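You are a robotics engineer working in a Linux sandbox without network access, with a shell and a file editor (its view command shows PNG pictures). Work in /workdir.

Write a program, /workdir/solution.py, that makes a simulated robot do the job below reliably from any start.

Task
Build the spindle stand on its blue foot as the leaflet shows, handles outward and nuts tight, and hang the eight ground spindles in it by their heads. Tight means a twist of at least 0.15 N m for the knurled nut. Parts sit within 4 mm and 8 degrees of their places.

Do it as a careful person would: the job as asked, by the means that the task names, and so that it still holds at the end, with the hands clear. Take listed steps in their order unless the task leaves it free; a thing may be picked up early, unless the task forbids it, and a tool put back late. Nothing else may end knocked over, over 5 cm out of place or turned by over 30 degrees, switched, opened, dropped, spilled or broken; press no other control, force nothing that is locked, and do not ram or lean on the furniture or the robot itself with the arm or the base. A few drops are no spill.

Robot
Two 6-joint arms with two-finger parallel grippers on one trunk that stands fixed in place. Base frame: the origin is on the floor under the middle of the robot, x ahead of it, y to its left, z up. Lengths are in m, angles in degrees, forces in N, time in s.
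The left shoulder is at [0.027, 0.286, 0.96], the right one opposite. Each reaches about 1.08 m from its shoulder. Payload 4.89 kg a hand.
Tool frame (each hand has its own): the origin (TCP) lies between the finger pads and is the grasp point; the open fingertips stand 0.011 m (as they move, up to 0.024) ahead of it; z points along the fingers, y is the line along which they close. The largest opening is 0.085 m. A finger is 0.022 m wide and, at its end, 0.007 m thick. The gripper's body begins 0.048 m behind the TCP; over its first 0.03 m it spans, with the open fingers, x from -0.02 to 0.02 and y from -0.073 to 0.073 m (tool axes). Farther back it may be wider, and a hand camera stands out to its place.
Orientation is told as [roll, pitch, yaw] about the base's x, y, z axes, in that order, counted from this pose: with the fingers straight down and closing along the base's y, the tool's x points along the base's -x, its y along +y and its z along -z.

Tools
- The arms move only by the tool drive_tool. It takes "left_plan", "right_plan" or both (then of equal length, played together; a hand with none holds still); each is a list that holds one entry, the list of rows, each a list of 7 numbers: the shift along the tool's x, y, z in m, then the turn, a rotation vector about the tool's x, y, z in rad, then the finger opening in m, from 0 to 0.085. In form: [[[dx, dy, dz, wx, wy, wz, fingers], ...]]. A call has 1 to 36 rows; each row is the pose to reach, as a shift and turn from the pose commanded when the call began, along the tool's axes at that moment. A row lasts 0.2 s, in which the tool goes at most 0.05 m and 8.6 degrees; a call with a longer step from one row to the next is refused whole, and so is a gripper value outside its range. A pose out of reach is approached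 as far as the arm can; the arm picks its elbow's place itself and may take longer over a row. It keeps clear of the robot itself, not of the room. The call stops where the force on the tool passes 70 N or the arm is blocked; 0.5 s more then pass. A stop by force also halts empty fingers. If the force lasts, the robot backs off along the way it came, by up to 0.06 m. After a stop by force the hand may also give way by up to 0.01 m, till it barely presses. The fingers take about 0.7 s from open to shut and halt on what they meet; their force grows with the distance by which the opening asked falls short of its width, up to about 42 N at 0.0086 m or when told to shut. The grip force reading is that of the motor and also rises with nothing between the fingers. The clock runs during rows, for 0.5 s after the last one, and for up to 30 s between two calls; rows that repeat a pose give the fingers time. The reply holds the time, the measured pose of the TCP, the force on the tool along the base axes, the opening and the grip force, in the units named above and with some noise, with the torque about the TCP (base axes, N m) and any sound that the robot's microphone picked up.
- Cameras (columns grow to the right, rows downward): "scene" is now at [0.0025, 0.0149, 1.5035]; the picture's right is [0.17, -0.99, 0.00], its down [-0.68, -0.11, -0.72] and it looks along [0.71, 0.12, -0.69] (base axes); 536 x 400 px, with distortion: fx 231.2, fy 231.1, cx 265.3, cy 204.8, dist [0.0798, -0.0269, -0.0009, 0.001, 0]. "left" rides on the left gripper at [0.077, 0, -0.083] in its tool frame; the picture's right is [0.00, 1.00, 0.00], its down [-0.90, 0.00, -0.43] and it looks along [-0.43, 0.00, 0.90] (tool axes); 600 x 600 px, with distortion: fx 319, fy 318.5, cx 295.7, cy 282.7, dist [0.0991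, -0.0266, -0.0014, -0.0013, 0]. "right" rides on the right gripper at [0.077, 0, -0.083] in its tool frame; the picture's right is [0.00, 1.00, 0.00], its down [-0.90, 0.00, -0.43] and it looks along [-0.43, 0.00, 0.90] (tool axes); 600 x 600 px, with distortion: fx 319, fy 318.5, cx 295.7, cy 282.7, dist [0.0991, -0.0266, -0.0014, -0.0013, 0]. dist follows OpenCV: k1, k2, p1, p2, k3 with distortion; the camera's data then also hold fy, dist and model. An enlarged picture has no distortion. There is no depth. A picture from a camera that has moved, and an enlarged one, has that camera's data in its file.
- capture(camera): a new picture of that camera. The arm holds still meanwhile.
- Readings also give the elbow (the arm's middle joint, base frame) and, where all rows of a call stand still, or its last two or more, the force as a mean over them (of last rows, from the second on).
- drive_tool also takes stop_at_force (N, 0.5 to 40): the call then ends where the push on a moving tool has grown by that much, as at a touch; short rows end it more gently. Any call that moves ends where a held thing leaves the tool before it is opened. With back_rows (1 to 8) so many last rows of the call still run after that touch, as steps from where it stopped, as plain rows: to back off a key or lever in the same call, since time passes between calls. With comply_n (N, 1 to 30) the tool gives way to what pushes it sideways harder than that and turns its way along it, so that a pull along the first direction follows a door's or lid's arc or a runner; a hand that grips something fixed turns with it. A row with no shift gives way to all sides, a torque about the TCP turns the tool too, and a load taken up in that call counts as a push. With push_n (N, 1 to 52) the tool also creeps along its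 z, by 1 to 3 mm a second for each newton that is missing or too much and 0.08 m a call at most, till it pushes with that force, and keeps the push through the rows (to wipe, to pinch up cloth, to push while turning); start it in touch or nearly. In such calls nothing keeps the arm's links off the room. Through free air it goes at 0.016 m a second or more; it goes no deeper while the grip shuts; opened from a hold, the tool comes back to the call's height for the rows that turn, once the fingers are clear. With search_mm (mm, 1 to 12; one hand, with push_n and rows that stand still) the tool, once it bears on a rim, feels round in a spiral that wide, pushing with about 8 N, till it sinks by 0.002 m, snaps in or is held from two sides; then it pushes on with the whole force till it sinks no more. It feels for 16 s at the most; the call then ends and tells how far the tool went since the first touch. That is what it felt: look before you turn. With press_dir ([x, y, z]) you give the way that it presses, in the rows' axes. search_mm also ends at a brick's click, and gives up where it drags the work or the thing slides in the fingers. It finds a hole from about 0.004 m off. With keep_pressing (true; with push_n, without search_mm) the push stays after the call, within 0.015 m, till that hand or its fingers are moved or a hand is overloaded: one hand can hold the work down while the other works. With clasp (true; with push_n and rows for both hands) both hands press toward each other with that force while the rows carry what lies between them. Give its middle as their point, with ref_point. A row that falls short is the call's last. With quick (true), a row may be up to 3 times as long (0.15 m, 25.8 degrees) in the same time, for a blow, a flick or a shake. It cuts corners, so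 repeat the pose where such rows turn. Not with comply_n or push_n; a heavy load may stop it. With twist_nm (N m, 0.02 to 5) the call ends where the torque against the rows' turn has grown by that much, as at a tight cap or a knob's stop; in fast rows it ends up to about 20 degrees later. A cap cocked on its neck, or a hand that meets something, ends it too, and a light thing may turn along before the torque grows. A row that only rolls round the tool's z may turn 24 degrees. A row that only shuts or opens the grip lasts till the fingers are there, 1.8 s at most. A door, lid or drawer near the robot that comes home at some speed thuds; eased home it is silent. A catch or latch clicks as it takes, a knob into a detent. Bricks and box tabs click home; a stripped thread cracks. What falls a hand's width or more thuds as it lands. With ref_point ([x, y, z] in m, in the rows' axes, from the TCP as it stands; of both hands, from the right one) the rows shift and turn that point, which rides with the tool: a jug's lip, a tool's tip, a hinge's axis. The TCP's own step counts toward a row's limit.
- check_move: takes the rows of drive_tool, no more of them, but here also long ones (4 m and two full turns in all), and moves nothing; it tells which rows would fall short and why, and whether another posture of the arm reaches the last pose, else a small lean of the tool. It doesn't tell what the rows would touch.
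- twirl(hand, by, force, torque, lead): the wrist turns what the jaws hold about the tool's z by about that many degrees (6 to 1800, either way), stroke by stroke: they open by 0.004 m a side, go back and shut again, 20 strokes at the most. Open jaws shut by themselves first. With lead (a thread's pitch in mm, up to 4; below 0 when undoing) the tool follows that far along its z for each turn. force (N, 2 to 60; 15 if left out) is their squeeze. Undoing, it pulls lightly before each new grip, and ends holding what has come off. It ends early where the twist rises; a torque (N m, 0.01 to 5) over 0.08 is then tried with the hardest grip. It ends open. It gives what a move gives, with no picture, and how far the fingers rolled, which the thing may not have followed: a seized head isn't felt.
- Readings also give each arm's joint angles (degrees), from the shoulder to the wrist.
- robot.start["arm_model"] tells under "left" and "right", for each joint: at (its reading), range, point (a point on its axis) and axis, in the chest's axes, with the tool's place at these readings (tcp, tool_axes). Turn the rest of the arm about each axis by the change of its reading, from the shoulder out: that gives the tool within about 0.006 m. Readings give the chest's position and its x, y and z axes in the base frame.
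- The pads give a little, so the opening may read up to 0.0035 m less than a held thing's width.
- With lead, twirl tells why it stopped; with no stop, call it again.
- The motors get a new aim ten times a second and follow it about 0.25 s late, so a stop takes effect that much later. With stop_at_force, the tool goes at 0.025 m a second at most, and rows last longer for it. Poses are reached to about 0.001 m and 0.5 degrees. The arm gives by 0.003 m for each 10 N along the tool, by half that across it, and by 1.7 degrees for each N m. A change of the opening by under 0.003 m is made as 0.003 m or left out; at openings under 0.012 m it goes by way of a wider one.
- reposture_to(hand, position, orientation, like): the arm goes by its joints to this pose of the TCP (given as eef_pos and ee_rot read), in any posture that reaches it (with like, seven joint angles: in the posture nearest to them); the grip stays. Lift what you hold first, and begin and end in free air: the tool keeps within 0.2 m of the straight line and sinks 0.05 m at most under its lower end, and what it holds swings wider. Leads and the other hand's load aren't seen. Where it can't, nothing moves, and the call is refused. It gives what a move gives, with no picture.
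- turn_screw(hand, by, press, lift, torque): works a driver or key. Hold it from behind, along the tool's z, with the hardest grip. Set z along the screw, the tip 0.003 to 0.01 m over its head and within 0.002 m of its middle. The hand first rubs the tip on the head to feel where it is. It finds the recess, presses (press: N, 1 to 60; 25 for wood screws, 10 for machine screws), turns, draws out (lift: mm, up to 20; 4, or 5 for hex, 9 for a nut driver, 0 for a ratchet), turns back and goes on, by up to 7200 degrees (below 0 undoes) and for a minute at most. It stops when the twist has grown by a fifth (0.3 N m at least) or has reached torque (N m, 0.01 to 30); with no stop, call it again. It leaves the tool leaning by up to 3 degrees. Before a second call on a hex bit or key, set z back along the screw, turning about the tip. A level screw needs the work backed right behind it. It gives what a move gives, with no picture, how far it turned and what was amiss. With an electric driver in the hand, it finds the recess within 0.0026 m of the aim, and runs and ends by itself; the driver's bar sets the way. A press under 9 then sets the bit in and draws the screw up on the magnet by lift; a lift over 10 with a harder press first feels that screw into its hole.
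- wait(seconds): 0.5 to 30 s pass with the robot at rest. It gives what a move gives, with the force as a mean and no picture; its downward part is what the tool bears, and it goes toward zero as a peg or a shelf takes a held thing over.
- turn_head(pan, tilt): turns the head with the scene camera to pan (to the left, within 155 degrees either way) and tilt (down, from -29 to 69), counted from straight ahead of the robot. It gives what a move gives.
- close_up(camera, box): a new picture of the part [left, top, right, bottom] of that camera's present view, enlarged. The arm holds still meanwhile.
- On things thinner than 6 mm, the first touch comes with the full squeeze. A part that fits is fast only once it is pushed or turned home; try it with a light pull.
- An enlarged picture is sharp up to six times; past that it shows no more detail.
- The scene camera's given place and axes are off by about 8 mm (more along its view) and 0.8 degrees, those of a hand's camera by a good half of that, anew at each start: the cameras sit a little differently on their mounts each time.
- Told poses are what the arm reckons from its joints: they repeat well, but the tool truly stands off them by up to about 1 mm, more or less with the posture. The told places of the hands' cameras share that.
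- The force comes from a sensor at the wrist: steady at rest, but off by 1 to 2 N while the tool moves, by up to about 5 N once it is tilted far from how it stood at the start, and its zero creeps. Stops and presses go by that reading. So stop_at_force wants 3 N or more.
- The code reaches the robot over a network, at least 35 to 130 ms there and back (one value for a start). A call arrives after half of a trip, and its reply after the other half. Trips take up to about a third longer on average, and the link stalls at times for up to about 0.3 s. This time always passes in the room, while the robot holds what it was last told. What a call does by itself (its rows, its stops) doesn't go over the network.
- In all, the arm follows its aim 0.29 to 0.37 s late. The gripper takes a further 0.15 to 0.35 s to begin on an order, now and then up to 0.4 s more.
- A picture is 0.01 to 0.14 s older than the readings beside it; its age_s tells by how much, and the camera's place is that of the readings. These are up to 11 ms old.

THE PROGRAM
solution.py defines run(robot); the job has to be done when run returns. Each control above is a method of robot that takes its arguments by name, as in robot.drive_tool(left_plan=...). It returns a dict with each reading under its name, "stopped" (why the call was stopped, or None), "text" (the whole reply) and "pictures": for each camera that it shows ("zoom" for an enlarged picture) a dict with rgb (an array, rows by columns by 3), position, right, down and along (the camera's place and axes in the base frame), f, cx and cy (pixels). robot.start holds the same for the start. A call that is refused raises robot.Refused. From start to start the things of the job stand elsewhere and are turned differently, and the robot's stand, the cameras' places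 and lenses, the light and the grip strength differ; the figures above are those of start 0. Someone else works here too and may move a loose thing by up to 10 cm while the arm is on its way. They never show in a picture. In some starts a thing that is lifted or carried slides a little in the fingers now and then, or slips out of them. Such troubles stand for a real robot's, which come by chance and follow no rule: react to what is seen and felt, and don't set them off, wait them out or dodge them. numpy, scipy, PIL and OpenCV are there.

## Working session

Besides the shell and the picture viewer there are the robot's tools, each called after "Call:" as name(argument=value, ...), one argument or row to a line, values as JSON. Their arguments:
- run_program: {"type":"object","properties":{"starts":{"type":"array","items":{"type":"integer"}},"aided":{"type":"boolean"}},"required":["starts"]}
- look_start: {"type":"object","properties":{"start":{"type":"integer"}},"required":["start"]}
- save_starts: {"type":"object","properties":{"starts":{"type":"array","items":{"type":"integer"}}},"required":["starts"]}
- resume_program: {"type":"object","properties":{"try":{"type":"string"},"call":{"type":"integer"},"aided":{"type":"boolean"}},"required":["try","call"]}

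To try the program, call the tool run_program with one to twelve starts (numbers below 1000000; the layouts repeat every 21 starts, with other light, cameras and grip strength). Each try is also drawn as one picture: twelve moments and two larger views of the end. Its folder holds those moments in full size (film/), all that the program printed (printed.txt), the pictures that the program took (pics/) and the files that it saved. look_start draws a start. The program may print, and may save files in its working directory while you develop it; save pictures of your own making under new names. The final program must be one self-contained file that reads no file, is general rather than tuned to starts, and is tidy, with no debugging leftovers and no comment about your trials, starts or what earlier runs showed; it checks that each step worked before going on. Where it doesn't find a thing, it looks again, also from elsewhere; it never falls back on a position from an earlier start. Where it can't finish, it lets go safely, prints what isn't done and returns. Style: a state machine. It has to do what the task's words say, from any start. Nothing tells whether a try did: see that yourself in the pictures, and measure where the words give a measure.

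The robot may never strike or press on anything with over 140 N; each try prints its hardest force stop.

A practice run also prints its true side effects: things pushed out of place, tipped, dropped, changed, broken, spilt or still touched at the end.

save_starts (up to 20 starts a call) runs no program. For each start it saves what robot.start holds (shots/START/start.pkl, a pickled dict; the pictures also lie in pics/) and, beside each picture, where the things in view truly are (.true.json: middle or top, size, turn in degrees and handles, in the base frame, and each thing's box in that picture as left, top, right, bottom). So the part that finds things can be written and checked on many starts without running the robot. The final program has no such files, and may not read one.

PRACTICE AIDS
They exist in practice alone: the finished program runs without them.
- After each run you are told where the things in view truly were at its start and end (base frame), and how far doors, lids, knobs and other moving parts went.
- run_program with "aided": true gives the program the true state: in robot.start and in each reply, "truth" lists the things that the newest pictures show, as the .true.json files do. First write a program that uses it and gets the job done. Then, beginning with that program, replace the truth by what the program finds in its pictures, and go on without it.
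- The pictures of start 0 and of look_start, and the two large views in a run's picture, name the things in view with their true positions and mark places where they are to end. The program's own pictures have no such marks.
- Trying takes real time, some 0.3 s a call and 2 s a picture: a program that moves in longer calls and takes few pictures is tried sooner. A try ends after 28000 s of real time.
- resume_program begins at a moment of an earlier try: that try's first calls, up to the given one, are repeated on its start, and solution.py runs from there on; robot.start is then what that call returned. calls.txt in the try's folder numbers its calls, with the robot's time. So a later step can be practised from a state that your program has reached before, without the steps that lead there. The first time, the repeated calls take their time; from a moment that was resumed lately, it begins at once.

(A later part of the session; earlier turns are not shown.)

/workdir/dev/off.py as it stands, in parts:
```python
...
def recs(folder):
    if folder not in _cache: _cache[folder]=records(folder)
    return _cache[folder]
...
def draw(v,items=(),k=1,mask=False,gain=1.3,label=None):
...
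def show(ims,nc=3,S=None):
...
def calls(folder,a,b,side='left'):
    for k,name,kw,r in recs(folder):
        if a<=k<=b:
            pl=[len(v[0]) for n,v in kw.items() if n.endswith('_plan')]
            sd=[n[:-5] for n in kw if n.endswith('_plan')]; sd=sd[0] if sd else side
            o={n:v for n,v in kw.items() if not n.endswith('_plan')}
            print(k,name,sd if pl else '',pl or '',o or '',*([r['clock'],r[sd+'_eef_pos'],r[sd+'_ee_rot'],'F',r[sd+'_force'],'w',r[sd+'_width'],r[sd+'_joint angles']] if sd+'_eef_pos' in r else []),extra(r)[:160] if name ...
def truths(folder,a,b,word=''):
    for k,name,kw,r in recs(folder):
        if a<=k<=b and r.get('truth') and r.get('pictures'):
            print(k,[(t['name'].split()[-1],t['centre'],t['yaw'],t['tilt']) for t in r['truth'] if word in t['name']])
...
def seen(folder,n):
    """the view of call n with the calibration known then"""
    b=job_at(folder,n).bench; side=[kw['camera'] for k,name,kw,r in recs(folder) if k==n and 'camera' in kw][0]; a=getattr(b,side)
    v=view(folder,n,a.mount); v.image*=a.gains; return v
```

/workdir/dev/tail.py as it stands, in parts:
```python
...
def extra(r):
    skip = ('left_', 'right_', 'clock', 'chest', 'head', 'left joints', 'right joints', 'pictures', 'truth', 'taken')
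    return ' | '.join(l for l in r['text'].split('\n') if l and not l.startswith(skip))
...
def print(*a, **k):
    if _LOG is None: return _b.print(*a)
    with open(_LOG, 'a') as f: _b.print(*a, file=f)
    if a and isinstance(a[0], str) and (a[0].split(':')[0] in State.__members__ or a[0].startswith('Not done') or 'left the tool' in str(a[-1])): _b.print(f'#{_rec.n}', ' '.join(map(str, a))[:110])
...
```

```bash
cd /workdir && grep -h "twirled\|not tight" runs/025_start47/log.txt runs/025_start50/log.txt | cut -c1-170; grep -h "twirled" runs/025_start4[2-6]/log.txt | grep -v None | cut -c1-170 | head -12; sed -n '/== #33. /,/== #35. RECOVER/p' runs/025_start53/log.txt | cut -c1-200 | grep -v "nut guess" | head -40; grep -n -B3 -A3 "70 N" runs/025_start58/log.txt | cut -c1-260
```

```text
#335 twirled 1040.0 None [ 1.2555  1.4551 21.8485]
#336 twirled 900.0 None [ 0.0555  1.1551 19.8485]
#337 twirled 796.0 the twist at the wrist rose to the torque asked for [ 1.0555  1.1551 18.7485]
#371 twirled 1040.0 None [ 1.5983  0.064  21.3485]
#372 twirled 900.0 None [ 2.0983 -0.136  19.6485]
#373 twirled 900.0 None [ 0.6983  0.064  19.3485]
#374 twirled 720.0 None [ 0.0983 -0.036  18.4485]
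#375 twirled 720.0 None [ 0.4983  0.264  17.0485]
#377 the nut is not tight
TIGHTEN_NUT: the nut is not tight
#400 twirled 607.0 None [ 1.405   0.2902 18.1485]
#401 twirled 689.0 None [ 1.105   0.8902 17.2485]
#402 twirled 810.0 the twist at the wrist rose to the torque asked for [ 0.905   0.2902 14.6485]
#437 twirled 1040.0 None [ 1.147   0.3666 19.9485]
#438 twirled 900.0 None [ 1.347   0.5666 18.0485]
#439 twirled 754.0 None [ 1.147   1.1666 16.8485]
#440 twirled 580.0 the twist at the wrist rose to the torque asked for [ 1.147   0.7666 14.6485]
#497 twirled 1040.0 None [ 0.5233  0.6203 20.4485]
#498 twirled 900.0 None [ 1.0233  0.4203 19.4485]
#499 twirled 900.0 None [ 0.5233  0.4203 18.0485]
#500 twirled 740.0 None [ 0.4233  0.2203 17.6485]
#501 twirled 760.0 None [ 0.7233  0.8203 16.7485]
#503 the nut is not tight
TIGHTEN_NUT: the nut is not tight
#526 twirled 860.0 None [ 0.7057  0.6233 18.7485]
#527 twirled 900.0 None [ 1.0057  0.8233 17.8485]
#528 twirled 900.0 None [ 0.9057  0.5233 16.8485]
#529 twirled 721.0 None [ 1.2057  0.7233 16.6485]
#530 twirled 567.0 the twist at the wrist rose to the torque asked for [ 0.7057  0.6233 13.3485]
#331 twirled 1040.0 None [-1.0095  1.4663 21.4158]
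#332 twirled 900.0 None [ 0.2905  0.6663 18.6158]
#333 twirled 575.0 None [-0.8095  2.2663 18.0158]
#334 twirled 930.0 None [-0.5095  1.4663 17.1158]
#335 twirled 714.0 None [-0.9095  1.9663 17.4158]
#337 the nut is not tight
TIGHTEN_NUT: the nut is not tight
#359 twirled 396.0 the twist at the wrist rose to the torque asked for [ 0.2528  1.2446 19.2158]
#394 twirled 1040.0 None [-0.0202  0.5601 19.3158]
#395 twirled 900.0 None [ 0.4798  1.0601 17.3158]
#396 twirled 466.0 the twist at the wrist rose to the torque asked for [-0.1202  0.7601 15.0158]
#431 twirled 1040.0 None [ 0.2353  0.595  21.5158]
#432 twirled 900.0 None [-0.8647  1.495  19.7158]
#433 twirled 625.0 the twist at the wrist rose to the torque asked for [-0.1647  1.595  19.1158]
#491 twirled 1040.0 None [-0.4323  0.2314 20.8158]
#492 twirled 900.0 None [-0.0323  0.7314 19.0158]
#493 twirled 900.0 None [-0.5323  1.0314 18.3158]
#494 twirled 525.0 None [-0.5323  1.3314 18.0158]
#495 twirled 960.0 None [-0.6323  1.3314 17.6158]
#497 the nut is not tight
TIGHTEN_NUT: the nut is not tight
#520 twirled 860.0 None [-0.5215  1.8426 18.6158]
#521 twirled 859.0 the twist at the wrist rose to the torque asked for [-0.6215  1.6426 18.4158]
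#306 twirled 250.0 the twist at the wrist rose to the torque asked for [-0.8644  1.4035 18.7367]
#343 twirled 243.0 the twist at the wrist rose to the torque asked for [-1.5725  1.0493 19.0367]
#380 twirled 269.0 the twist at the wrist rose to the torque asked for [-0.1706  1.7029 20.6367]
#441 twirled 250.0 the twist at the wrist rose to the torque asked for [-0.9802  1.8398 18.0367]
#375 twirled 228.0 the twist at the wrist rose to the torque asked for [ 0.5108 -2.587  18.5374]
#412 twirled 228.0 the twist at the wrist rose to the torque asked for [ 0.2892 -1.2214 18.5374]
#493 twirled 228.0 the twist at the wrist rose to the torque asked for [ 0.7157 -1.8486 18.0374]
#588 twirled 227.0 the twist at the wrist rose to the torque asked for [ 1.2348 -2.0054 18.0374]
#344 twirled 228.0 the twist at the wrist rose to the torque asked for [ 0.9777 -0.8169 16.9251]
#381 twirled 229.0 the twist at the wrist rose to the torque asked for [-1.8286  0.0403 17.8251]
#418 twirled 228.0 the twist at the wrist rose to the torque asked for [-0.6712 -0.4824 18.6251]
#509 twirled 229.0 the twist at the wrist rose to the torque asked for [-0.8091 -0.2109 18.7251]
== #338 FETCH_NUT t=859 real=1328 cpu=28
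#343 nut close [ 1.6937 -0.8516  0.    ] 0.9737
#348 met [ 0.5238  0.4083 -5.4693] [-0.2  0.5  1. ]
#350 met [-0.0762  0.4083 -5.4693] [0.7 0.3 0.4]
#352 met [ 0.3238  0.6083 -5.3693] [0.1 0.1 0.6]
#354 the fingers met something
FETCH_NUT: the fingers met something
== #354 RECOVER t=883 real=1357 cpu=29
11-== #29 PLACE_FOOT t=47 real=57 cpu=8
12-#32 foot [0.8131 0.1643 0.7725] -87.1254 0.9586 0.85
13-#43 slid 0.024 [ 0.2  -0.01  0.04]
14:   [44 drive_tool] stops so far: 1, the hardest at 70 N | stopped in row 1 (left hand): the force on the tool passed its limit at 70 N (the readings are from after the stop); the commanded pose is now the measured one
15:   [45 drive_tool] stops so far: 1, the hardest at 70 N
16:   [47 drive_tool] stops so far: 1, the hardest at 70 N
17-#48 foot [0.7434 0.1829 0.7729] -89.5932 0.9583 0.8625
18-== #48 CALIBRATE_RIGHT t=76 real=90 cpu=10
19:   [50 drive_tool] stops so far: 1, the hardest at 70 N
20:   [52 drive_tool] stops so far: 1, the hardest at 70 N
21-#53 foot [0.7376 0.1826 0.7837] -89.3759 0.7912 0.9863
22:   [55 drive_tool] stops so far: 1, the hardest at 70 N
23-#56 foot [0.7403 0.1727 0.7825] -89.3312 0.7905 0.958
24:   [58 drive_tool] stops so far: 1, the hardest at 70 N
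25-#59 foot [0.7502 0.1754 0.7846] -89.4567 0.7687 0.9624
26:   [61 drive_tool] stops so far: 1, the hardest at 70 N
27-#62 foot [0.7366 0.1723 0.7792] -89.4327 0.745 0.9103
28:   [64 drive_tool] stops so far: 1, the hardest at 70 N
29-#65 foot [0.7374 0.1701 0.7759] -89.3824 0.736 0.9125
30:   [67 drive_tool] stops so far: 1, the hardest at 70 N
31-#68 foot [0.739  0.1694 0.7783] -89.3058 0.7816 0.8981
32-#68 calibrated right 6 [ 3.1215  0.3418 13.1875] [-0.2093 -0.2166  0.0834] [0.7453 0.1803 0.7726] -89.5734 0.0003
33-== #68 FETCH_LEG t=111 real=128 cpu=15
34:   [70 drive_tool] stops so far: 1, the hardest at 70 N
35:   [72 drive_tool] stops so far: 1, the hardest at 70 N
36-#73 legs [ 0.777  -0.1272  0.7484] -5.6247 0.6173 [0.8704 0.5926 0.8519 0.9444]
37:   [75 drive_tool] stops so far: 1, the hardest at 70 N
38-#76 legs [ 0.7772 -0.127   0.7484] -5.4848 0.6142 [0.6852 0.7407 0.6111 0.7593]
39:   [78 drive_tool] stops so far: 1, the hardest at 70 N
40-#79 leg [ 0.4662 -0.0671  0.    ] 0.3077
41-#79 the leg is no longer where it was
42-FETCH_LEG: the leg is no longer where it was
43-== #79 RECOVER t=130 real=148 cpu=17
44:   [80 drive_tool] stops so far: 1, the hardest at 70 N
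45:   [82 drive_tool] stops so far: 1, the hardest at 70 N
46:   [84 drive_tool] stops so far: 1, the hardest at 70 N
47-#85 rack [ 0.7732 -0.127   0.7484] -6.0 0.6932
48:   [87 drive_tool] stops so far: 1, the hardest at 70 N
49:   [89 drive_tool] stops so far: 1, the hardest at 70 N
50-#90 foot [0.7431 0.1824 0.7732] -89.5784 0.9513 0.8312
51:   [92 drive_tool] stops so far: 1, the hardest at 70 N
52:   [95 drive_tool] stops so far: 1, the hardest at 70 N
53-#96   sits leg_shape [-0.0121 -0.0033 -0.1977] 0.0648
54-#96   sits leg_shape [-0.0216  0.0016  0.2397] 0.1944
55-#96   sits leg_shape [-0.0722  0.1106 -0.1703] 0.0741
56-#96   sits leg_shape [ 0.0252  0.0069 -0.1611] 0.1296
57-#96 review [] False [] [] [] []
58-== #96 FETCH_LEG t=157 real=173 cpu=19
59:   [98 drive_tool] stops so far: 1, the hardest at 70 N
60-#99 legs [ 0.7773 -0.1273  0.7484] -5.6898 0.6235 [0.8333 0.8519 0.9259 0.9444]
61:   [101 drive_tool] stops so far: 1, the hardest at 70 N
62-#102 leg [ 0.3564 -0.0034  0.    ] 0.8704
63:   [103 drive_tool] stops so far: 1, the hardest at 70 N
64:   [104 drive_tool] stops so far: 1, the hardest at 70 N
65:   [105 drive_tool] stops so far: 1, the hardest at 70 N
66:   [106 drive_tool] stops so far: 1, the hardest at 70 N
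67:   [107 drive_tool] stops so far: 1, the hardest at 70 N
68:   [108 drive_tool] stops so far: 1, the hardest at 70 N
69:   [109 drive_tool] stops so far: 1, the hardest at 70 N
70-== #109 SEAT_LEG t=175 real=193 cpu=20
71:   [111 drive_tool] stops so far: 1, the hardest at 70 N
72-#112 leg in hand 2.0 0.2409 0.5882
73:   [113 drive_tool] stops so far: 1, the hardest at 70 N
74-#114 hover [-0.0255 -0.049   0.    ] 0.9844
75-#114 leg in hand 1.0 0.1907 0.7059
76:   [115 drive_tool] stops so far: 1, the hardest at 70 N
77:   [116 drive_tool] stops so far: 1, the hardest at 70 N
78:   [117 drive_tool] stops so far: 1, the hardest at 70 N
79:   [118 drive_tool] stops so far: 1, the hardest at 70 N | stopped in row 4 (left hand): the force on the tool changed by as much as was asked; the commanded pose now lies on the row's line, as far along as the tool got
80-#118 down True [-0.0137  0.4194  0.0192] [-0.4 -0.9 -0.4]
81-#119 touch [-2.9861 -0.1558 -0.0001] 0.5625 1.0
82:   [120 drive_tool] stops so far: 1, the hardest at 70 N
83:   [121 drive_tool] stops so far: 1, the hardest at 70 N
84:   [122 drive_tool] stops so far: 1, the hardest at 70 N
85:   [123 drive_tool] stops so far: 1, the hardest at 70 N
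86-#123 down False [  0.3769   0.2152 -12.4047] [-0.2 -0.8 -1.2]
87:   [124 drive_tool] stops so far: 1, the hardest at 70 N | stopped in row 7 (left hand): the force on the tool changed by as much as was asked; the commanded pose now lies on the row's line, as far along as the tool got
88-#124 home [  0.7416   0.1161 -29.792 ] [-0.7 -1.4  0.2]
89:   [125 drive_tool] stops so far: 1, the hardest at 70 N
90:   [126 drive_tool] stops so far: 1, the hardest at 70 N
91-#127 seated [-0.0072 -0.0111 -0.0499] 0.197 0.8333
92-== #127 FETCH_LEG t=198 real=224 cpu=21
93:   [129 drive_tool] stops so far: 1, the hardest at 70 N
94-#130 leg [0.0354 0.0546 0.    ] 0.9231
95:   [131 drive_tool] stops so far: 1, the hardest at 70 N
96:   [132 drive_tool] stops so far: 1, the hardest at 70 N
97:   [133 drive_tool] stops so far: 1, the hardest at 70 N
98:   [134 drive_tool] stops so far: 1, the hardest at 70 N
99-== #134 SEAT_LEG t=211 real=238 cpu=21
100:   [136 drive_tool] stops so far: 1, the hardest at 70 N
101-#137 leg in hand 2.0 0.4203 0.7059
102:   [138 drive_tool] stops so far: 1, the hardest at 70 N
103-#139 hover [-0.2708  0.021   0.    ] 0.9688
104-#139 leg in hand 2.0 0.1221 0.7059
105:   [140 drive_tool] stops so far: 1, the hardest at 70 N
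106:   [141 drive_tool] stops so far: 1, the hardest at 70 N
107:   [142 drive_tool] stops so far: 1, the hardest at 70 N
108:   [143 drive_tool] stops so far: 1, the hardest at 70 N
109:   [144 drive_tool] stops so far: 1, the hardest at 70 N | stopped in row 4 (left hand): the force on the tool changed by as much as was asked; the commanded pose now lies on the row's line, as far along as the tool got
110-#144 down True [ 0.4656 -0.1135  0.1223] [-0.3 -1.1  0.2]
111-#145 touch [-2.255  -0.5327 -0.0049] 0.625 0.9412
112:   [146 drive_tool] stops so far: 1, the hardest at 70 N
113:   [147 drive_tool] stops so far: 1, the hardest at 70 N
114:   [148 drive_tool] stops so far: 1, the hardest at 70 N
115:   [149 drive_tool] stops so far: 1, the hardest at 70 N
116:   [150 drive_tool] stops so far: 1, the hardest at 70 N
117:   [151 drive_tool] stops so far: 1, the hardest at 70 N
118-#151 down False [  0.6794  -0.1619 -11.3139] [ 1.8 -0.4 -0.3]
119:   [152 drive_tool] stops so far: 1, the hardest at 70 N
120-#152 home [  0.813    0.3441 -29.9094] [-1.3 -0.5  8.8]
121:   [153 drive_tool] stops so far: 1, the hardest at 70 N
122:   [154 drive_tool] stops so far: 1, the hardest at 70 N
123-#155 seated [-0.0014  0.0836  0.284 ] 0.1008 0.8704
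124-== #155 FETCH_LEG t=237 real=272 cpu=21
125:   [157 drive_tool] stops so far: 1, the hardest at 70 N
126-#158 leg [-0.0015 -0.0095  0.    ] 0.8846
127:   [159 drive_tool] stops so far: 1, the hardest at 70 N
128:   [160 drive_tool] stops so far: 1, the hardest at 70 N
129:   [161 drive_tool] stops so far: 1, the hardest at 70 N
130:   [162 drive_tool] stops so far: 1, the hardest at 70 N
131:   [163 drive_tool] stops so far: 1, the hardest at 70 N
132-== #163 SEAT_LEG t=251 real=286 cpu=21
133:   [165 drive_tool] stops so far: 1, the hardest at 70 N
134-#166 leg in hand 1.0 0.555 0.7941
135:   [167 drive_tool] stops so far: 1, the hardest at 70 N
136-#168 hover [ 0.2186 -0.2849  0.    ] 0.6875
137-#168 leg in hand -1.0 0.252 1.0
138:   [169 drive_tool] stops so far: 1, the hardest at 70 N
139:   [170 drive_tool] stops so far: 1, the hardest at 70 N
140:   [171 drive_tool] stops so far: 1, the hardest at 70 N
141:   [172 drive_tool] stops so far: 1, the hardest at 70 N
142:   [173 drive_tool] stops so far: 1, the hardest at 70 N | stopped in row 4 (left hand): the force on the tool changed by as much as was asked; the commanded pose now lies on the row's line, as far along as the tool got
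143-#173 down True [-0.2636  0.2407 -0.3911] [-0.5 -1.2  0.1]
144-#174 touch [-1.2498  0.1636 -0.0013] 0.5312 1.0
145:   [175 drive_tool] stops so far: 1, the hardest at 70 N
146:   [176 drive_tool] stops so far: 1, the hardest at 70 N
147:   [177 drive_tool] stops so far: 1, the hardest at 70 N
148:   [178 drive_tool] stops so far: 1, the hardest at 70 N
149:   [179 drive_tool] stops so far: 1, the hardest at 70 N
150:   [180 drive_tool] stops so far: 1, the hardest at 70 N
151-#180 down False [  0.5833   0.064  -10.9939] [ 0.3 -1.  -1.3]
152:   [181 drive_tool] stops so far: 1, the hardest at 70 N | stopped in row 8 (left hand): the force on the tool changed by as much as was asked; the commanded pose now lies on the row's line, as far along as the tool got
153-#181 home [  0.7808   0.0723 -30.0692] [ 0.1 -0.9 -0.1]
154:   [182 drive_tool] stops so far: 1, the hardest at 70 N
155:   [183 drive_tool] stops so far: 1, the hardest at 70 N
156-#184 seated [-0.0136 -0.1239 -0.0479] 0.0898 0.9074
157-== #184 FETCH_LEG t=278 real=321 cpu=22
158:   [186 drive_tool] stops so far: 1, the hardest at 70 N
159-#187 leg [-0.0143 -0.0674  0.    ] 0.8654
160:   [188 drive_tool] stops so far: 1, the hardest at 70 N
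161:   [189 drive_tool] stops so far: 1, the hardest at 70 N
162:   [190 drive_tool] stops so far: 1, the hardest at 70 N
163:   [191 drive_tool] stops so far: 1, the hardest at 70 N
164-== #191 SEAT_LEG t=291 real=333 cpu=22
165:   [193 drive_tool] stops so far: 1, the hardest at 70 N
166-#194 leg in hand 0.0 0.049 0.7647
167:   [195 drive_tool] stops so far: 1, the hardest at 70 N
168-#196 hover [0.2069 0.132  0.    ] 0.9062
169-#196 leg in hand 0.0 0.237 1.0
170:   [197 drive_tool] stops so far: 1, the hardest at 70 N
171:   [198 drive_tool] stops so far: 1, the hardest at 70 N
172:   [199 drive_tool] stops so far: 1, the hardest at 70 N
173:   [200 drive_tool] stops so far: 1, the hardest at 70 N
174:   [201 drive_tool] stops so far: 1, the hardest at 70 N
175-#201 down False [  0.6973   0.1771 -11.8398] [ 2.4  0.  -0.4]
176:   [202 drive_tool] stops so far: 1, the hardest at 70 N | stopped in row 7 (left hand): the force on the tool changed by as much as was asked; the commanded pose now lies on the row's line, as far along as the tool got
177-#202 home [  0.8288   0.1853 -30.032 ] [-0.2 -0.5  1. ]
178:   [203 drive_tool] stops so far: 1, the hardest at 70 N
< truncated lines 241-646 >
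...[-0.4  0.5 -0.4]
596:   [589 drive_tool] stops so far: 1, the hardest at 70 N | stopped in row 23 (left hand): the force on the tool changed by as much as was asked; the commanded pose now lies on the row's line, as far along as the tool got
597-#589 hung [  -0.1948    0.3078 -112.9112] [-0.7 -0.3  1.3]
598:   [590 drive_tool] stops so far: 1, the hardest at 70 N
599:   [591 drive_tool] stops so far: 1, the hardest at 70 N
600-#592   hangs [ 0.0464  0.151  -0.8843] 0.95
601-== #592 FETCH_SPINDLE t=1550 real=2218 cpu=46
602:   [594 drive_tool] stops so far: 1, the hardest at 70 N
603:   [596 drive_tool] stops so far: 1, the hardest at 70 N
604-#597 rack by block [0.0034 0.089  0.    ] -0.0432 0.625
605:   [599 drive_tool] stops so far: 1, the hardest at 70 N
606-#600 spindle close [ 2.2687 -0.5627  0.    ] 0.7593
607:   [601 drive_tool] stops so far: 1, the hardest at 70 N
608:   [602 drive_tool] stops so far: 1, the hardest at 70 N
609:   [603 drive_tool] stops so far: 1, the hardest at 70 N
610:   [604 drive_tool] stops so far: 1, the hardest at 70 N
611-== #604 PASS_SPINDLE t=1567 real=2231 cpu=47
612:   [606 drive_tool] stops so far: 1, the hardest at 70 N
613:   [608 drive_tool] stops so far: 1, the hardest at 70 N
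614:   [609 drive_tool] stops so far: 1, the hardest at 70 N
615-#610 offered [ 0.6357  2.7908 -0.592 ] 0.975
616:   [611 drive_tool] stops so far: 1, the hardest at 70 N
617:   [612 drive_tool] stops so far: 1, the hardest at 70 N
618:   [613 drive_tool] stops so far: 1, the hardest at 70 N
619:   [614 drive_tool] stops so far: 1, the hardest at 70 N
620:   [615 drive_tool] stops so far: 1, the hardest at 70 N
621:   [616 drive_tool] stops so far: 1, the hardest at 70 N
622-#616 both [-3.5  0.2  0.5] [-0.7 -1.  -4.6]
623:   [617 drive_tool] stops so far: 1, the hardest at 70 N
624:   [618 drive_tool] stops so far: 1, the hardest at 70 N
625-== #618 HANG_SPINDLE t=1587 real=2248 cpu=47
626:   [620 drive_tool] stops so far: 1, the hardest at 70 N
627-#621 hole [-0.2616  0.0519  0.    ] 1.0
628-#621 spindle in hand [-0.7023  0.0738  0.4439] 1.0 tip [ 0.6052 -0.5764 -0.003 ] 1.0
629:   [622 drive_tool] stops so far: 1, the hardest at 70 N
630:   [623 drive_tool] stops so far: 1, the hardest at 70 N
631-#623 down False [ 0.2327  0.1515 -8.998 ] [-0.8 -0.6  0.2]
632:   [624 drive_tool] stops so far: 1, the hardest at 70 N | stopped in row 23 (left hand): the force on the tool changed by as much as was asked; the commanded pose now lies on the row's line, as far along as the tool got
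633-#624 hung [   0.4327   -0.1485 -112.898 ] [0.  0.  0.4]
634:   [625 drive_tool] stops so far: 1, the hardest at 70 N
635:   [626 drive_tool] stops so far: 1, the hardest at 70 N
636-#627   hangs [ 0.3906 -0.0238 -0.6022] 0.95
637-== #627 FETCH_SPINDLE t=1603 real=2267 cpu=47
638:   [629 drive_tool] stops so far: 1, the hardest at 70 N
639:   [631 drive_tool] stops so far: 1, the hardest at 70 N
640-#632 rack by block [ 0.094  -0.8655  0.    ] -0.0299 0.6562
641:   [634 drive_tool] stops so far: 1, the hardest at 70 N
642-#635 spindle close [ 2.1327 -0.0046  0.    ] 0.8519
643:   [636 drive_tool] stops so far: 1, the hardest at 70 N
644:   [637 drive_tool] stops so far: 1, the hardest at 70 N
645:   [638 drive_tool] stops so far: 1, the hardest at 70 N
646:   [639 drive_tool] stops so far: 1, the hardest at 70 N
647:   [640 drive_tool] stops so far: 1, the hardest at 70 N
648-== #640 PASS_SPINDLE t=1621 real=2280 cpu=48
649:   [642 drive_tool] stops so far: 1, the hardest at 70 N
650:   [644 drive_tool] stops so far: 1, the hardest at 70 N
651:   [645 drive_tool] stops so far: 1, the hardest at 70 N
652-#646 offered [ 1.4596  3.2658 -0.5441] 1.0
653:   [647 drive_tool] stops so far: 1, the hardest at 70 N
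654:   [648 drive_tool] stops so far: 1, the hardest at 70 N
655:   [649 drive_tool] stops so far: 1, the hardest at 70 N
656:   [650 drive_tool] stops so far: 1, the hardest at 70 N
657-#650 both [-3.4  0.3  0.5] [-1.1 -0.9 -4.4]
658:   [651 drive_tool] stops so far: 1, the hardest at 70 N
659:   [652 drive_tool] stops so far: 1, the hardest at 70 N
660-== #652 HANG_SPINDLE t=1638 real=2297 cpu=48
661:   [654 drive_tool] stops so far: 1, the hardest at 70 N
662-#655 hole [ 0.1682 -0.0602  0.    ] 0.9167
663-#655 spindle in hand [ 0.0555 -0.5625  0.2416] 1.0 tip [ 0.5915 -1.3145 -0.0018] 1.0
664:   [656 drive_tool] stops so far: 1, the hardest at 70 N
665:   [657 drive_tool] stops so far: 1, the hardest at 70 N
666:   [658 drive_tool] stops so far: 1, the hardest at 70 N
667:   [659 drive_tool] stops so far: 1, the hardest at 70 N
668:   [660 drive_tool] stops so far: 1, the hardest at 70 N
669-#660 down False [ 0.1508 -0.3406 -9.1511] [ 0.   0.  -0.3]
670:   [661 drive_tool] stops so far: 1, the hardest at 70 N
671-#661 hung [  -0.0984   -0.2371 -112.8512] [-1.5  0.5  4.3]
672:   [662 drive_tool] stops so far: 1, the hardest at 70 N
673:   [663 drive_tool] stops so far: 1, the hardest at 70 N
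674-#664   hangs [-0.0452 -0.0078 -0.657 ] 0.95
675-== #664 FETCH_SPINDLE t=1658 real=2323 cpu=48
676:   [666 drive_tool] stops so far: 1, the hardest at 70 N
677:   [668 drive_tool] stops so far: 1, the hardest at 70 N
678-#669 rack by block [-0.033  -0.0376  0.    ] -0.0104 0.5938
679:   [671 drive_tool] stops so far: 1, the hardest at 70 N
680-#672 spindle close [ 1.8609 -0.2155  0.    ] 0.8333
681:   [673 drive_tool] stops so far: 1, the hardest at 70 N
682:   [674 drive_tool] stops so far: 1, the hardest at 70 N
683:   [675 drive_tool] stops so far: 1, the hardest at 70 N
684:   [676 drive_tool] stops so far: 1, the hardest at 70 N
685:   [677 drive_tool] stops so far: 1, the hardest at 70 N
686:   [678 drive_tool] stops so far: 1, the hardest at 70 N
687-== #678 PASS_SPINDLE t=1677 real=2336 cpu=49
688:   [680 drive_tool] stops so far: 1, the hardest at 70 N
689:   [682 drive_tool] stops so far: 1, the hardest at 70 N
690:   [683 drive_tool] stops so far: 1, the hardest at 70 N
691-#684 offered [ 1.3113  3.1197 -0.6657] 0.975
692:   [685 drive_tool] stops so far: 1, the hardest at 70 N
693:   [686 drive_tool] stops so far: 1, the hardest at 70 N
694:   [687 drive_tool] stops so far: 1, the hardest at 70 N
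695-#687 both [-3.7 -0.2  0.6] [-0.4 -1.1 -3.9]
696:   [688 drive_tool] stops so far: 1, the hardest at 70 N
697:   [689 drive_tool] stops so far: 1, the hardest at 70 N
698-== #689 HANG_SPINDLE t=1693 real=2350 cpu=49
699:   [691 drive_tool] stops so far: 1, the hardest at 70 N
700-#692 hole [ 0.0505 -0.1793  0.    ] 0.9167
701-#692 spindle in hand [-0.3461 -0.4242  0.4909] 0.975 tip [ 1.1997 -1.251  -0.0109] 1.0
702:   [693 drive_tool] stops so far: 1, the hardest at 70 N
703:   [694 drive_tool] stops so far: 1, the hardest at 70 N
704:   [695 drive_tool] stops so far: 1, the hardest at 70 N
705:   [696 drive_tool] stops so far: 1, the hardest at 70 N
706:   [697 drive_tool] stops so far: 1, the hardest at 70 N
707-#697 down False [ 0.176   0.1886 -9.0395] [-0.7  0.6  0.1]
708:   [698 drive_tool] stops so far: 1, the hardest at 70 N
709-#698 hung [   0.5255   -0.1074 -112.8396] [-1.5  0.7  4. ]
710:   [699 drive_tool] stops so far: 1, the hardest at 70 N
711:   [700 drive_tool] stops so far: 1, the hardest at 70 N
712-#701   hangs [ 0.1497  0.8151 -0.722 ] 0.95
713-== #701 FETCH_SPINDLE t=1713 real=2372 cpu=49
714:   [703 drive_tool] stops so far: 1, the hardest at 70 N
715:   [705 drive_tool] stops so far: 1, the hardest at 70 N
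716-#706 rack by block [-0.0615 -0.296   0.    ] -0.0184 0.6042
717:   [708 drive_tool] stops so far: 1, the hardest at 70 N
718-#709 spindle close [ 1.835  -0.3098  0.    ] 0.9074
719:   [710 drive_tool] stops so far: 1, the hardest at 70 N
720:   [711 drive_tool] stops so far: 1, the hardest at 70 N
721:   [712 drive_tool] stops so far: 1, the hardest at 70 N
722:   [713 drive_tool] stops so far: 1, the hardest at 70 N
723-== #713 PASS_SPINDLE t=1730 real=2384 cpu=50
724:   [715 drive_tool] stops so far: 1, the hardest at 70 N
725:   [717 drive_tool] stops so far: 1, the hardest at 70 N
726:   [718 drive_tool] stops so far: 1, the hardest at 70 N
727-#719 offered [ 1.1573  2.9184 -0.5028] 0.925
728:   [720 drive_tool] stops so far: 1, the hardest at 70 N
729:   [721 drive_tool] stops so far: 1, the hardest at 70 N
730:   [722 drive_tool] stops so far: 1, the hardest at 70 N
731-#722 both [-4.3  0.2  1.1] [ 0.3 -1.3 -4. ]
732:   [723 drive_tool] stops so far: 1, the hardest at 70 N
733:   [724 drive_tool] stops so far: 1, the hardest at 70 N
734-== #724 HANG_SPINDLE t=1746 real=2398 cpu=50
735:   [726 drive_tool] stops so far: 1, the hardest at 70 N
736-#727 hole [-0.26    0.2817  0.    ] 0.875
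737-#727 spindle in hand [-0.4684  0.41    0.4667] 0.95 tip [ 0.2754 -1.0691 -0.0011] 1.0
738:   [728 drive_tool] stops so far: 1, the hardest at 70 N
739:   [729 drive_tool] stops so far: 1, the hardest at 70 N
740:   [730 drive_tool] stops so far: 1, the hardest at 70 N
741:   [731 drive_tool] stops so far: 1, the hardest at 70 N
742:   [732 drive_tool] stops so far: 1, the hardest at 70 N
743-#732 down False [-0.2841  0.1202 -8.5774] [-0.2  0.5 -0.1]
744:   [733 drive_tool] stops so far: 1, the hardest at 70 N
745-#733 hung [   0.1662   -0.1781 -113.3774] [-1.2  0.2  4.9]
746:   [734 drive_tool] stops so far: 1, the hardest at 70 N
747:   [735 drive_tool] stops so far: 1, the hardest at 70 N
748-#736   hangs [-0.3731 -0.7756 -0.9173] 0.975
749-== #736 FETCH_SPINDLE t=1767 real=2418 cpu=50
750:   [737 drive_tool] stops so far: 1, the hardest at 70 N
751:   [739 drive_tool] stops so far: 1, the hardest at 70 N
752-#740 rack by block [ 0.0324 -0.2587  0.    ] -0.0555 0.6354
753:   [742 drive_tool] stops so far: 1, the hardest at 70 N
754-#743 spindle close [ 1.7425 -0.2044  0.    ] 0.7593
755:   [744 drive_tool] stops so far: 1, the hardest at 70 N
756:   [745 drive_tool] stops so far: 1, the hardest at 70 N
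757:   [746 drive_tool] stops so far: 1, the hardest at 70 N
758:   [747 drive_tool] stops so far: 1, the hardest at 70 N
759-== #747 PASS_SPINDLE t=1783 real=2430 cpu=51
760:   [749 drive_tool] stops so far: 1, the hardest at 70 N
761:   [751 drive_tool] stops so far: 1, the hardest at 70 N
762:   [752 drive_tool] stops so far: 1, the hardest at 70 N
763-#753 offered [ 0.6206  2.7442 -0.7001] 0.95
764:   [754 drive_tool] stops so far: 1, the hardest at 70 N
765:   [755 drive_tool] stops so far: 1, the hardest at 70 N
766:   [756 drive_tool] stops so far: 1, the hardest at 70 N
767-#756 both [-3.3  0.5  0.7] [ 0.4 -1.6 -4.2]
768:   [757 drive_tool] stops so far: 1, the hardest at 70 N
769:   [758 drive_tool] stops so far: 1, the hardest at 70 N
770-== #758 HANG_SPINDLE t=1799 real=2445 cpu=51
771:   [760 drive_tool] stops so far: 1, the hardest at 70 N
772-#761 hole [ 0.2063 -0.0839  0.    ] 0.875
773-#761 spindle in hand [-0.0438  0.1777  0.4386] 0.975 tip [ 0.7601 -1.0541 -0.0035] 1.0
774:   [762 drive_tool] stops so far: 1, the hardest at 70 N
775:   [763 drive_tool] stops so far: 1, the hardest at 70 N
776:   [764 drive_tool] stops so far: 1, the hardest at 70 N
777-#764 down False [ 0.3892 -0.0875 -8.9389] [-0.1  0.   0.2]
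778:   [765 drive_tool] stops so far: 1, the hardest at 70 N | stopped in row 23 (left hand): the force on the tool changed by as much as was asked; the commanded pose now lies on the row's line, as far along as the tool got
779-#765 hung [  -1.3663    0.2995 -112.7386] [-0.7  0.1  1.2]
780:   [766 drive_tool] stops so far: 1, the hardest at 70 N
781:   [767 drive_tool] stops so far: 1, the hardest at 70 N
782-#768   hangs [-1.0283  0.5131 -0.7694] 1.0
783-== #768 FETCH_SPINDLE t=1816 real=2465 cpu=51
784:   [769 drive_tool] stops so far: 1, the hardest at 70 N
785:   [771 drive_tool] stops so far: 1, the hardest at 70 N
786-#772 rack by block [-0.0312 -0.1501  0.    ] -0.0522 0.6146
787:   [774 drive_tool] stops so far: 1, the hardest at 70 N
788-#775 spindle close [ 1.7641 -0.5146  0.    ] 0.7778
789:   [776 drive_tool] stops so far: 1, the hardest at 70 N
790:   [777 drive_tool] stops so far: 1, the hardest at 70 N
791:   [778 drive_tool] stops so far: 1, the hardest at 70 N
792:   [779 drive_tool] stops so far: 1, the hardest at 70 N
793:   [780 drive_tool] stops so far: 1, the hardest at 70 N
794:   [781 drive_tool] stops so far: 1, the hardest at 70 N
795-== #781 PASS_SPINDLE t=1835 real=2477 cpu=52
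796:   [783 drive_tool] stops so far: 1, the hardest at 70 N
797:   [785 drive_tool] stops so far: 1, the hardest at 70 N
798:   [786 drive_tool] stops so far: 1, the hardest at 70 N
799-#787 offered [ 1.1083  2.6828 -0.6121] 0.925
800:   [788 drive_tool] stops so far: 1, the hardest at 70 N
801:   [789 drive_tool] stops so far: 1, the hardest at 70 N
802:   [790 drive_tool] stops so far: 1, the hardest at 70 N
803:   [791 drive_tool] stops so far: 1, the hardest at 70 N
804:   [792 drive_tool] stops so far: 1, the hardest at 70 N
805-#792 both [-3.8 -0.1  1.5] [-1.3 -0.3 -4.6]
806:   [793 drive_tool] stops so far: 1, the hardest at 70 N
807:   [794 drive_tool] stops so far: 1, the hardest at 70 N
808-== #794 HANG_SPINDLE t=1853 real=2493 cpu=52
809:   [796 drive_tool] stops so far: 1, the hardest at 70 N
810-#797 hole [-0.1123  0.1107  0.    ] 0.9167
811-#797 spindle in hand [-0.368   0.7152  0.1393] 0.975 tip [-0.4315 -0.7954 -0.0036] 1.0
812:   [798 drive_tool] stops so far: 1, the hardest at 70 N
813:   [799 drive_tool] stops so far: 1, the hardest at 70 N
814:   [800 drive_tool] stops so far: 1, the hardest at 70 N
815-#800 down False [ 0.3169 -0.0988 -8.4697] [-0.4  1.1 -0.3]
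816:   [801 drive_tool] stops so far: 1, the hardest at 70 N
817-#801 hung [  -0.3831   -0.3988 -113.4697] [-1.7  0.8  3.7]
818:   [802 drive_tool] stops so far: 1, the hardest at 70 N
819:   [803 drive_tool] stops so far: 1, the hardest at 70 N
820-#804   hangs [-0.6317  0.035  -0.7736] 0.975
821-== #804 INSPECT t=1871 real=2514 cpu=52
822:   [806 drive_tool] stops so far: 1, the hardest at 70 N
823:   [808 drive_tool] stops so far: 1, the hardest at 70 N
824-#809 stand by yellow 0.7768 [0.7435 0.1826 0.8784] -89.5821 0.7083
825:   [810 drive_tool] stops so far: 1, the hardest at 70 N
826-#811 nut on stud [-0.1592  0.2812 -1.5914] 0.7895
827-#811 nut on stud [-0.0389  0.277  -0.1784] 0.9474
828-#811   hangs [ 0.2654  0.1289 -0.2108] 0.925
829-#811   hangs [ 0.5144  0.2269 -0.5429] 0.775
830-#811   hangs [-0.3736  0.6093 -0.9828] 1.0
831-#811   hangs [-0.0157  0.1342 -0.9104] 0.85
832:   [812 drive_tool] stops so far: 1, the hardest at 70 N
833-#813 nut on stud [-0.4534 -0.0222  0.3046] 0.8667
834-#813 nut on stud [ 0.4277 -0.5793 -0.2626] 0.8684
835-#813   hangs [ 0.0603 -0.477  -0.452 ] 0.875
--
838-#813   hangs [ 0.1241 -0.6292 -0.6619] 0.875
839-#813 review [0, 1, 2, 3] True [-1, 1] [0, 1, 2, 3] [0, 1, 2, 3] [0, 1, 2, 3, 4, 5, 6, 7]
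840-== #813 FINISH t=1881 real=2522 cpu=53
841:   [815 drive_tool] stops so far: 1, the hardest at 70 N
```

```bash
cd /workdir && sed -i "s/skip = ('left_', /skip = ('stops so far', 'left_', /" dev/tail.py && python3 - <<'E'
exec(open('dev/off.py').read())
f='025_start47'
for n,name,kw,r in recs(f):
    if 368<=n<=377 or 399<=n<=404:
        if 'left_eef_pos' in r: print(n,name,r['clock'],r['left_eef_pos'],'F',r['left_force'],'T',r['left_wrist_torque'],r['left_width'],r['left_gripper_force'],extra(r)[:90])
truths(f,366,404,'nut')
print()
calls('025_start58',42,45)
for n,name,kw,r in recs('025_start58'):
    if 42<=n<=45: print(r['left_wrist_torque'])
E
grep -h "nut on stud" runs/025_start47/log.txt | head -8; for s in 42 43 44 45 46 47 48 49 50 51 53 58; do grep -h "pinched\|tipped\|lifted" runs/025_start$s/log.txt | head -3 | cut -d' ' -f2- | tr '\n' ' '; echo $s; done
```

```text
368 drive_tool 798.0 [0.7894, 0.1254, 0.9341] F [-0.3, -0.3, -0.5] T [0.1, -0.02, 0.0] 0.0221 22.9 
369 drive_tool 799.1 [0.7894, 0.1254, 0.9341] F [-0.4, -0.5, -0.3] T [0.13, -0.04, 0.0] 0.0221 22.5 
370 drive_tool 801.1 [0.7903, 0.125, 0.9227] F [0.0, -1.0, 0.9] T [0.14, -0.02, 0.05] 0.0218 22.7 stopped in row 7 (left hand): the force on the tool changed by as much as was asked; the c
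371 twirl 867.1 [0.7912, 0.1247, 0.9206] F [-0.4, -0.3, 0.0] T [0.08, -0.04, 0.01] 0.0326 0.1 fingers rolled: 1040.0 | strokes: 7
372 twirl 931.6 [0.7917, 0.1245, 0.9189] F [-0.9, -0.1, -0.2] T [0.08, -0.11, 0.01] 0.0326 0.0 fingers rolled: 900.0 | strokes: 6
373 twirl 999.7 [0.7903, 0.1247, 0.9186] F [-0.2, -0.6, -0.4] T [0.13, 0.02, 0.0] 0.0326 0.1 fingers rolled: 900.0 | strokes: 6
374 twirl 1061.4 [0.7897, 0.1246, 0.9177] F [-0.2, -0.6, -0.6] T [0.12, -0.01, 0.03] 0.0333 0.1 fingers rolled: 720.0 | strokes: 6
375 twirl 1123.2 [0.7901, 0.1249, 0.9163] F [0.0, -0.6, -0.1] T [0.14, 0.01, 0.0] 0.0333 0.0 fingers rolled: 720.0 | strokes: 6
377 drive_tool 1124.6 [0.7903, 0.125, 0.9562] F [-0.1, -0.6, -0.6] T [0.1, 0.0, 0.01] 0.0333 0.2 
399 drive_tool 1154.8 [0.7898, 0.1251, 0.918] F [0.5, 0.4, 0.1] T [0.16, 0.01, 0.03] 0.0218 23.0 
400 twirl 1219.0 [0.7905, 0.125, 0.9174] F [0.1, -0.4, -0.2] T [0.08, 0.04, 0.03] 0.0326 0.1 fingers rolled: 607.0 | strokes: 7
401 twirl 1290.4 [0.7902, 0.1256, 0.9165] F [0.0, 0.1, 0.0] T [0.03, 0.01, 0.01] 0.0326 0.1 fingers rolled: 689.0 | strokes: 8
402 twirl 1361.9 [0.79, 0.125, 0.9139] F [0.4, -0.3, 0.1] T [0.08, 0.11, 0.01] 0.0323 0.0 fingers rolled: 810.0 | strokes: 8 | stopped: the twist at the wrist rose to the torque as
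404 drive_tool 1363.3 [0.7899, 0.125, 0.9539] F [0.3, 0.0, -0.7] T [0.03, 0.08, -0.01] 0.0323 0.0 
376 []
383 []
388 []
390 []
392 []
395 []
396 []
403 []

42 drive_tool left [1]  63.4 [0.7592, 0.2562, 0.777] [0.1, 0.1, 2.9] F [-0.7, -2.1, 1.3] w 0.024 [2.5, 44.6, 0.0, 83.7, 128.2, 90.1, 5.4] 
43 drive_tool left [28]  69.7 [0.6899, 0.2764, 0.7751] [0.3, 0.4, 0.4] F [-1.6, 4.1, 0.0] w 0.024 [1.0, 37.5, 0.0, 97.9, 135.0, 90.3, 1.3] 
44 drive_tool left [1]  71.2 [0.6903, 0.2771, 0.7769] [0.7, 0.5, 0.5] F [-1.6, 2.2, 4.1] w 0.046 [1.1, 37.5, 0.0, 97.6, 134.6, 90.7, 1.6] stopped in row 1 (left hand): the force on the tool passed its limit at 70 N (the readings are from after the stop); the commanded pose is now the measured one
45 drive_tool left [4]  72.7 [0.689, 0.277, 0.8354] [0.1, 0.3, 0.5] F [-0.2, -0.2, -0.3] w 0.0504 [0.9, 31.9, 0.0, 96.3, 127.9, 90.1, 1.4] 
[-0.16, -0.23, -0.04]
[0.2, -0.01, 0.04]
[0.1, -0.06, 0.05]
[0.03, -0.04, 0.01]
#338 nut on stud [-0.1344 -0.0181  0.3839] 0.9737
#376 nut on stud [ 0.0709 -0.6426  0.5201] 0.9737
#390 nut on stud [-0.2289 -0.3431  0.5011] 0.9211
#390 nut on stud [0.0197 0.0392 5.993 ] 0.3816
#392 nut on stud [-0.2588 -0.4931  0.9273] 0.9342
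#392 nut on stud [-0.0657 -0.1759  5.6984] 0.5
#396 nut on stud [-0.2033 -0.4383  0.4648] 0.9474
#403 nut on stud [-0.2191 -0.4131  0.1085] 0.9333
pinched 0.024 0.0265 [0.3 0.3 5.9] [ 0.04 -0.71 -0.03] tipped 0.0064 [ 0.9 -0.4  2.2] [-0.04 -0.4   0.04] lifted 0.0061 [ 0.4 -0.8 -3.3] [0.02 0.08 0.05] 42
pinched 0.0229 0.0265 [0.6 0.9 5.8] [-0.14 -0.48 -0.07] tipped 0.0064 [3.5 1.7 2.9] [ 0.   -0.19 -0.03] lifted 0.0059 [ 2.8  0.9 -1.7] [-0.1   0.4  -0.03] 43
pinched 0.023 0.0265 [-2.1 -0.8  6.6] [ 0.04 -1.19  0.08] tipped 0.0064 [ 0.1 -1.   3.5] [ 0.14 -0.8   0.14] lifted 0.0061 [-1.  -2.4 -2.8] [ 0.18 -0.14  0.28] 44
pinched 0.0242 0.0265 [-0.3 -0.4  4.3] [ 0.06 -0.31  0.1 ] tipped 0.0062 [1.2 0.3 2.9] [-0.08 -0.11  0.04] lifted 0.0059 [ 0.4  1.  -0.5] [-0.12  0.4  -0.01] 45
pinched 0.0231 0.0265 [-3.   0.   2.7] [ 0.02 -1.33 -0.04] tipped 0.0064 [-1.5  1.  -2.7] [-0.02 -1.29 -0.14] lifted 0.0059 [-1.9  0.7 -8.1] [ 0.03 -0.75 -0.12] 46
pinched 0.023 0.0265 [-2.2 -1.3  3.6] [ 0.09 -0.65  0.11] tipped 0.0064 [ 0.6 -1.7  0.1] [ 0.01 -0.55  0.18] lifted 0.0 [-1.3 -1.6 -0.5] [ 0.03 -0.13  0.19] 47
pinched 0.0232 0.0265 [-0.7  1.1  6.2] [-0.1  -0.85 -0.12] tipped 0.0065 [2.  1.9 1.7] [-0.11 -0.44 -0.23] lifted 0.0059 [ 0.7  1.8 -3.4] [-0.15  0.13 -0.22] 48
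pinched 0.0231 0.0265 [-0.5  1.5  6.9] [-0.18 -0.3  -0.17] tipped 0.0063 [1.8 2.2 4.3] [-0.12  0.14 -0.37] lifted 0.0 [1.3 2.3 2.5] [-0.09  0.43 -0.33] 49
pinched 0.0252 0.0265 [-0.9 -2.8  3.2] [ 0.24 -0.44  0.29] tipped 0.0065 [ 1.1 -2.3  0.8] [ 0.2  -0.31  0.54] lifted 0.006 [-0.4 -3.7 -2.6] [0.27 0.04 0.56] 50
pinched 0.0232 0.0265 [-4.3  1.8  8.2] [-0.27 -1.01 -0.25] tipped 0.0065 [-1.2  3.2  4.5] [-0.26 -0.59 -0.38] lifted 0.0061 [-3.2  3.3 -0.1] [-0.32  0.2  -0.5 ] 51
pinched 0.024 0.0265 [-2.5  2.1  4.3] [-0.35 -0.68 -0.17] tipped 0.0065 [-1.4  1.1  2.2] [-0.12 -0.44 -0.11] lifted 0.006 [-1.9  1.1 -1.2] [-0.11  0.12 -0.17] 53
pinched 0.0224 0.0265 [-2.  -0.7  4.1] [ 0.3  -0.88 -0.04] tipped 0.0064 [ 0.8 -0.9  1.7] [ 0.25 -0.53  0.07] lifted 0.006 [ 0.6 -1.4 -3. ] [0.18 0.05 0.1 ] 58
```

```bash
cd /workdir && python3 - <<'E'
exec(open('dev/off.py').read())
calls('025_start47',185,187); calls('025_start49',180,182)
f='025_start49'
truths(f,175,212,'plate')
print([r['left_gripper_force'] for n,name,kw,r in recs(f) if n==180])
show([draw(seen(f,n),label=n) for n in (175,206,209,212)],2)
E
```

```text
185 drive_tool left [1]  296.0 [0.8366, 0.5188, 0.7878] [46.1, -0.2, -94.2] F [-2.2, -1.3, 3.6] w 0.023 [-23.2, 50.9, 0.0, 99.3, 192.9, 70.6, -109.6] 
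186 drive_tool left [10]  298.8 [0.8369, 0.5181, 0.8245] [64.4, 0.1, -94.1] F [0.6, -1.7, 0.1] w 0.0064 [-25.1, 55.5, 0.0, 101.0, 217.8, 64.0, -103.6] 
187 drive_tool left [6]  300.6 [0.8372, 0.5181, 0.8739] [63.9, 0.0, -94.1] F [-1.3, -1.6, -0.5] w 0.0 [-25.0, 49.1, 0.0, 102.6, 212.4, 64.2, -103.8] stopped in row 6 (left hand): the held thing left the tool; the commanded pose is now the measured one
180 drive_tool left [1]  275.4 [0.842, 0.5101, 0.7876] [46.1, 0.1, -94.4] F [-0.5, 1.5, 6.9] w 0.0231 [-22.2, 51.3, 0.0, 98.5, 192.7, 71.2, -109.2] 
181 drive_tool left [10]  278.0 [0.8438, 0.5088, 0.8242] [64.5, 0.0, -94.6] F [1.8, 2.2, 4.3] w 0.0063 [-24.1, 55.9, 0.0, 99.9, 217.3, 64.2, -103.3] 
182 drive_tool left [6]  279.6 [0.8438, 0.5087, 0.8734] [63.8, -0.1, -94.6] F [1.3, 2.3, 2.5] w 0.0 [-24.1, 49.5, 0.0, 101.6, 211.8, 64.5, -103.5] stopped in row 6 (left hand): the held thing left the tool; the commanded pose is now the measured one
175 [('plate', [0.9, 0.506, 0.775], -95.0, 0)]
178 [('plate', [0.9, 0.506, 0.775], -95.0, 0)]
185 [('plate', [1.017, 0.498, 0.759], -99.0, 15)]
188 [('plate', [1.017, 0.498, 0.759], -99.0, 15)]
198 [('plate', [1.017, 0.498, 0.759], -99.0, 15)]
203 [('plate', [1.017, 0.498, 0.759], -99.0, 15)]
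206 [('plate', [1.017, 0.498, 0.759], -99.0, 15)]
209 [('plate', [1.017, 0.498, 0.759], -99.0, 15)]
212 [('plate', [1.017, 0.498, 0.759], -99.0, 15)]
[27.2]
```

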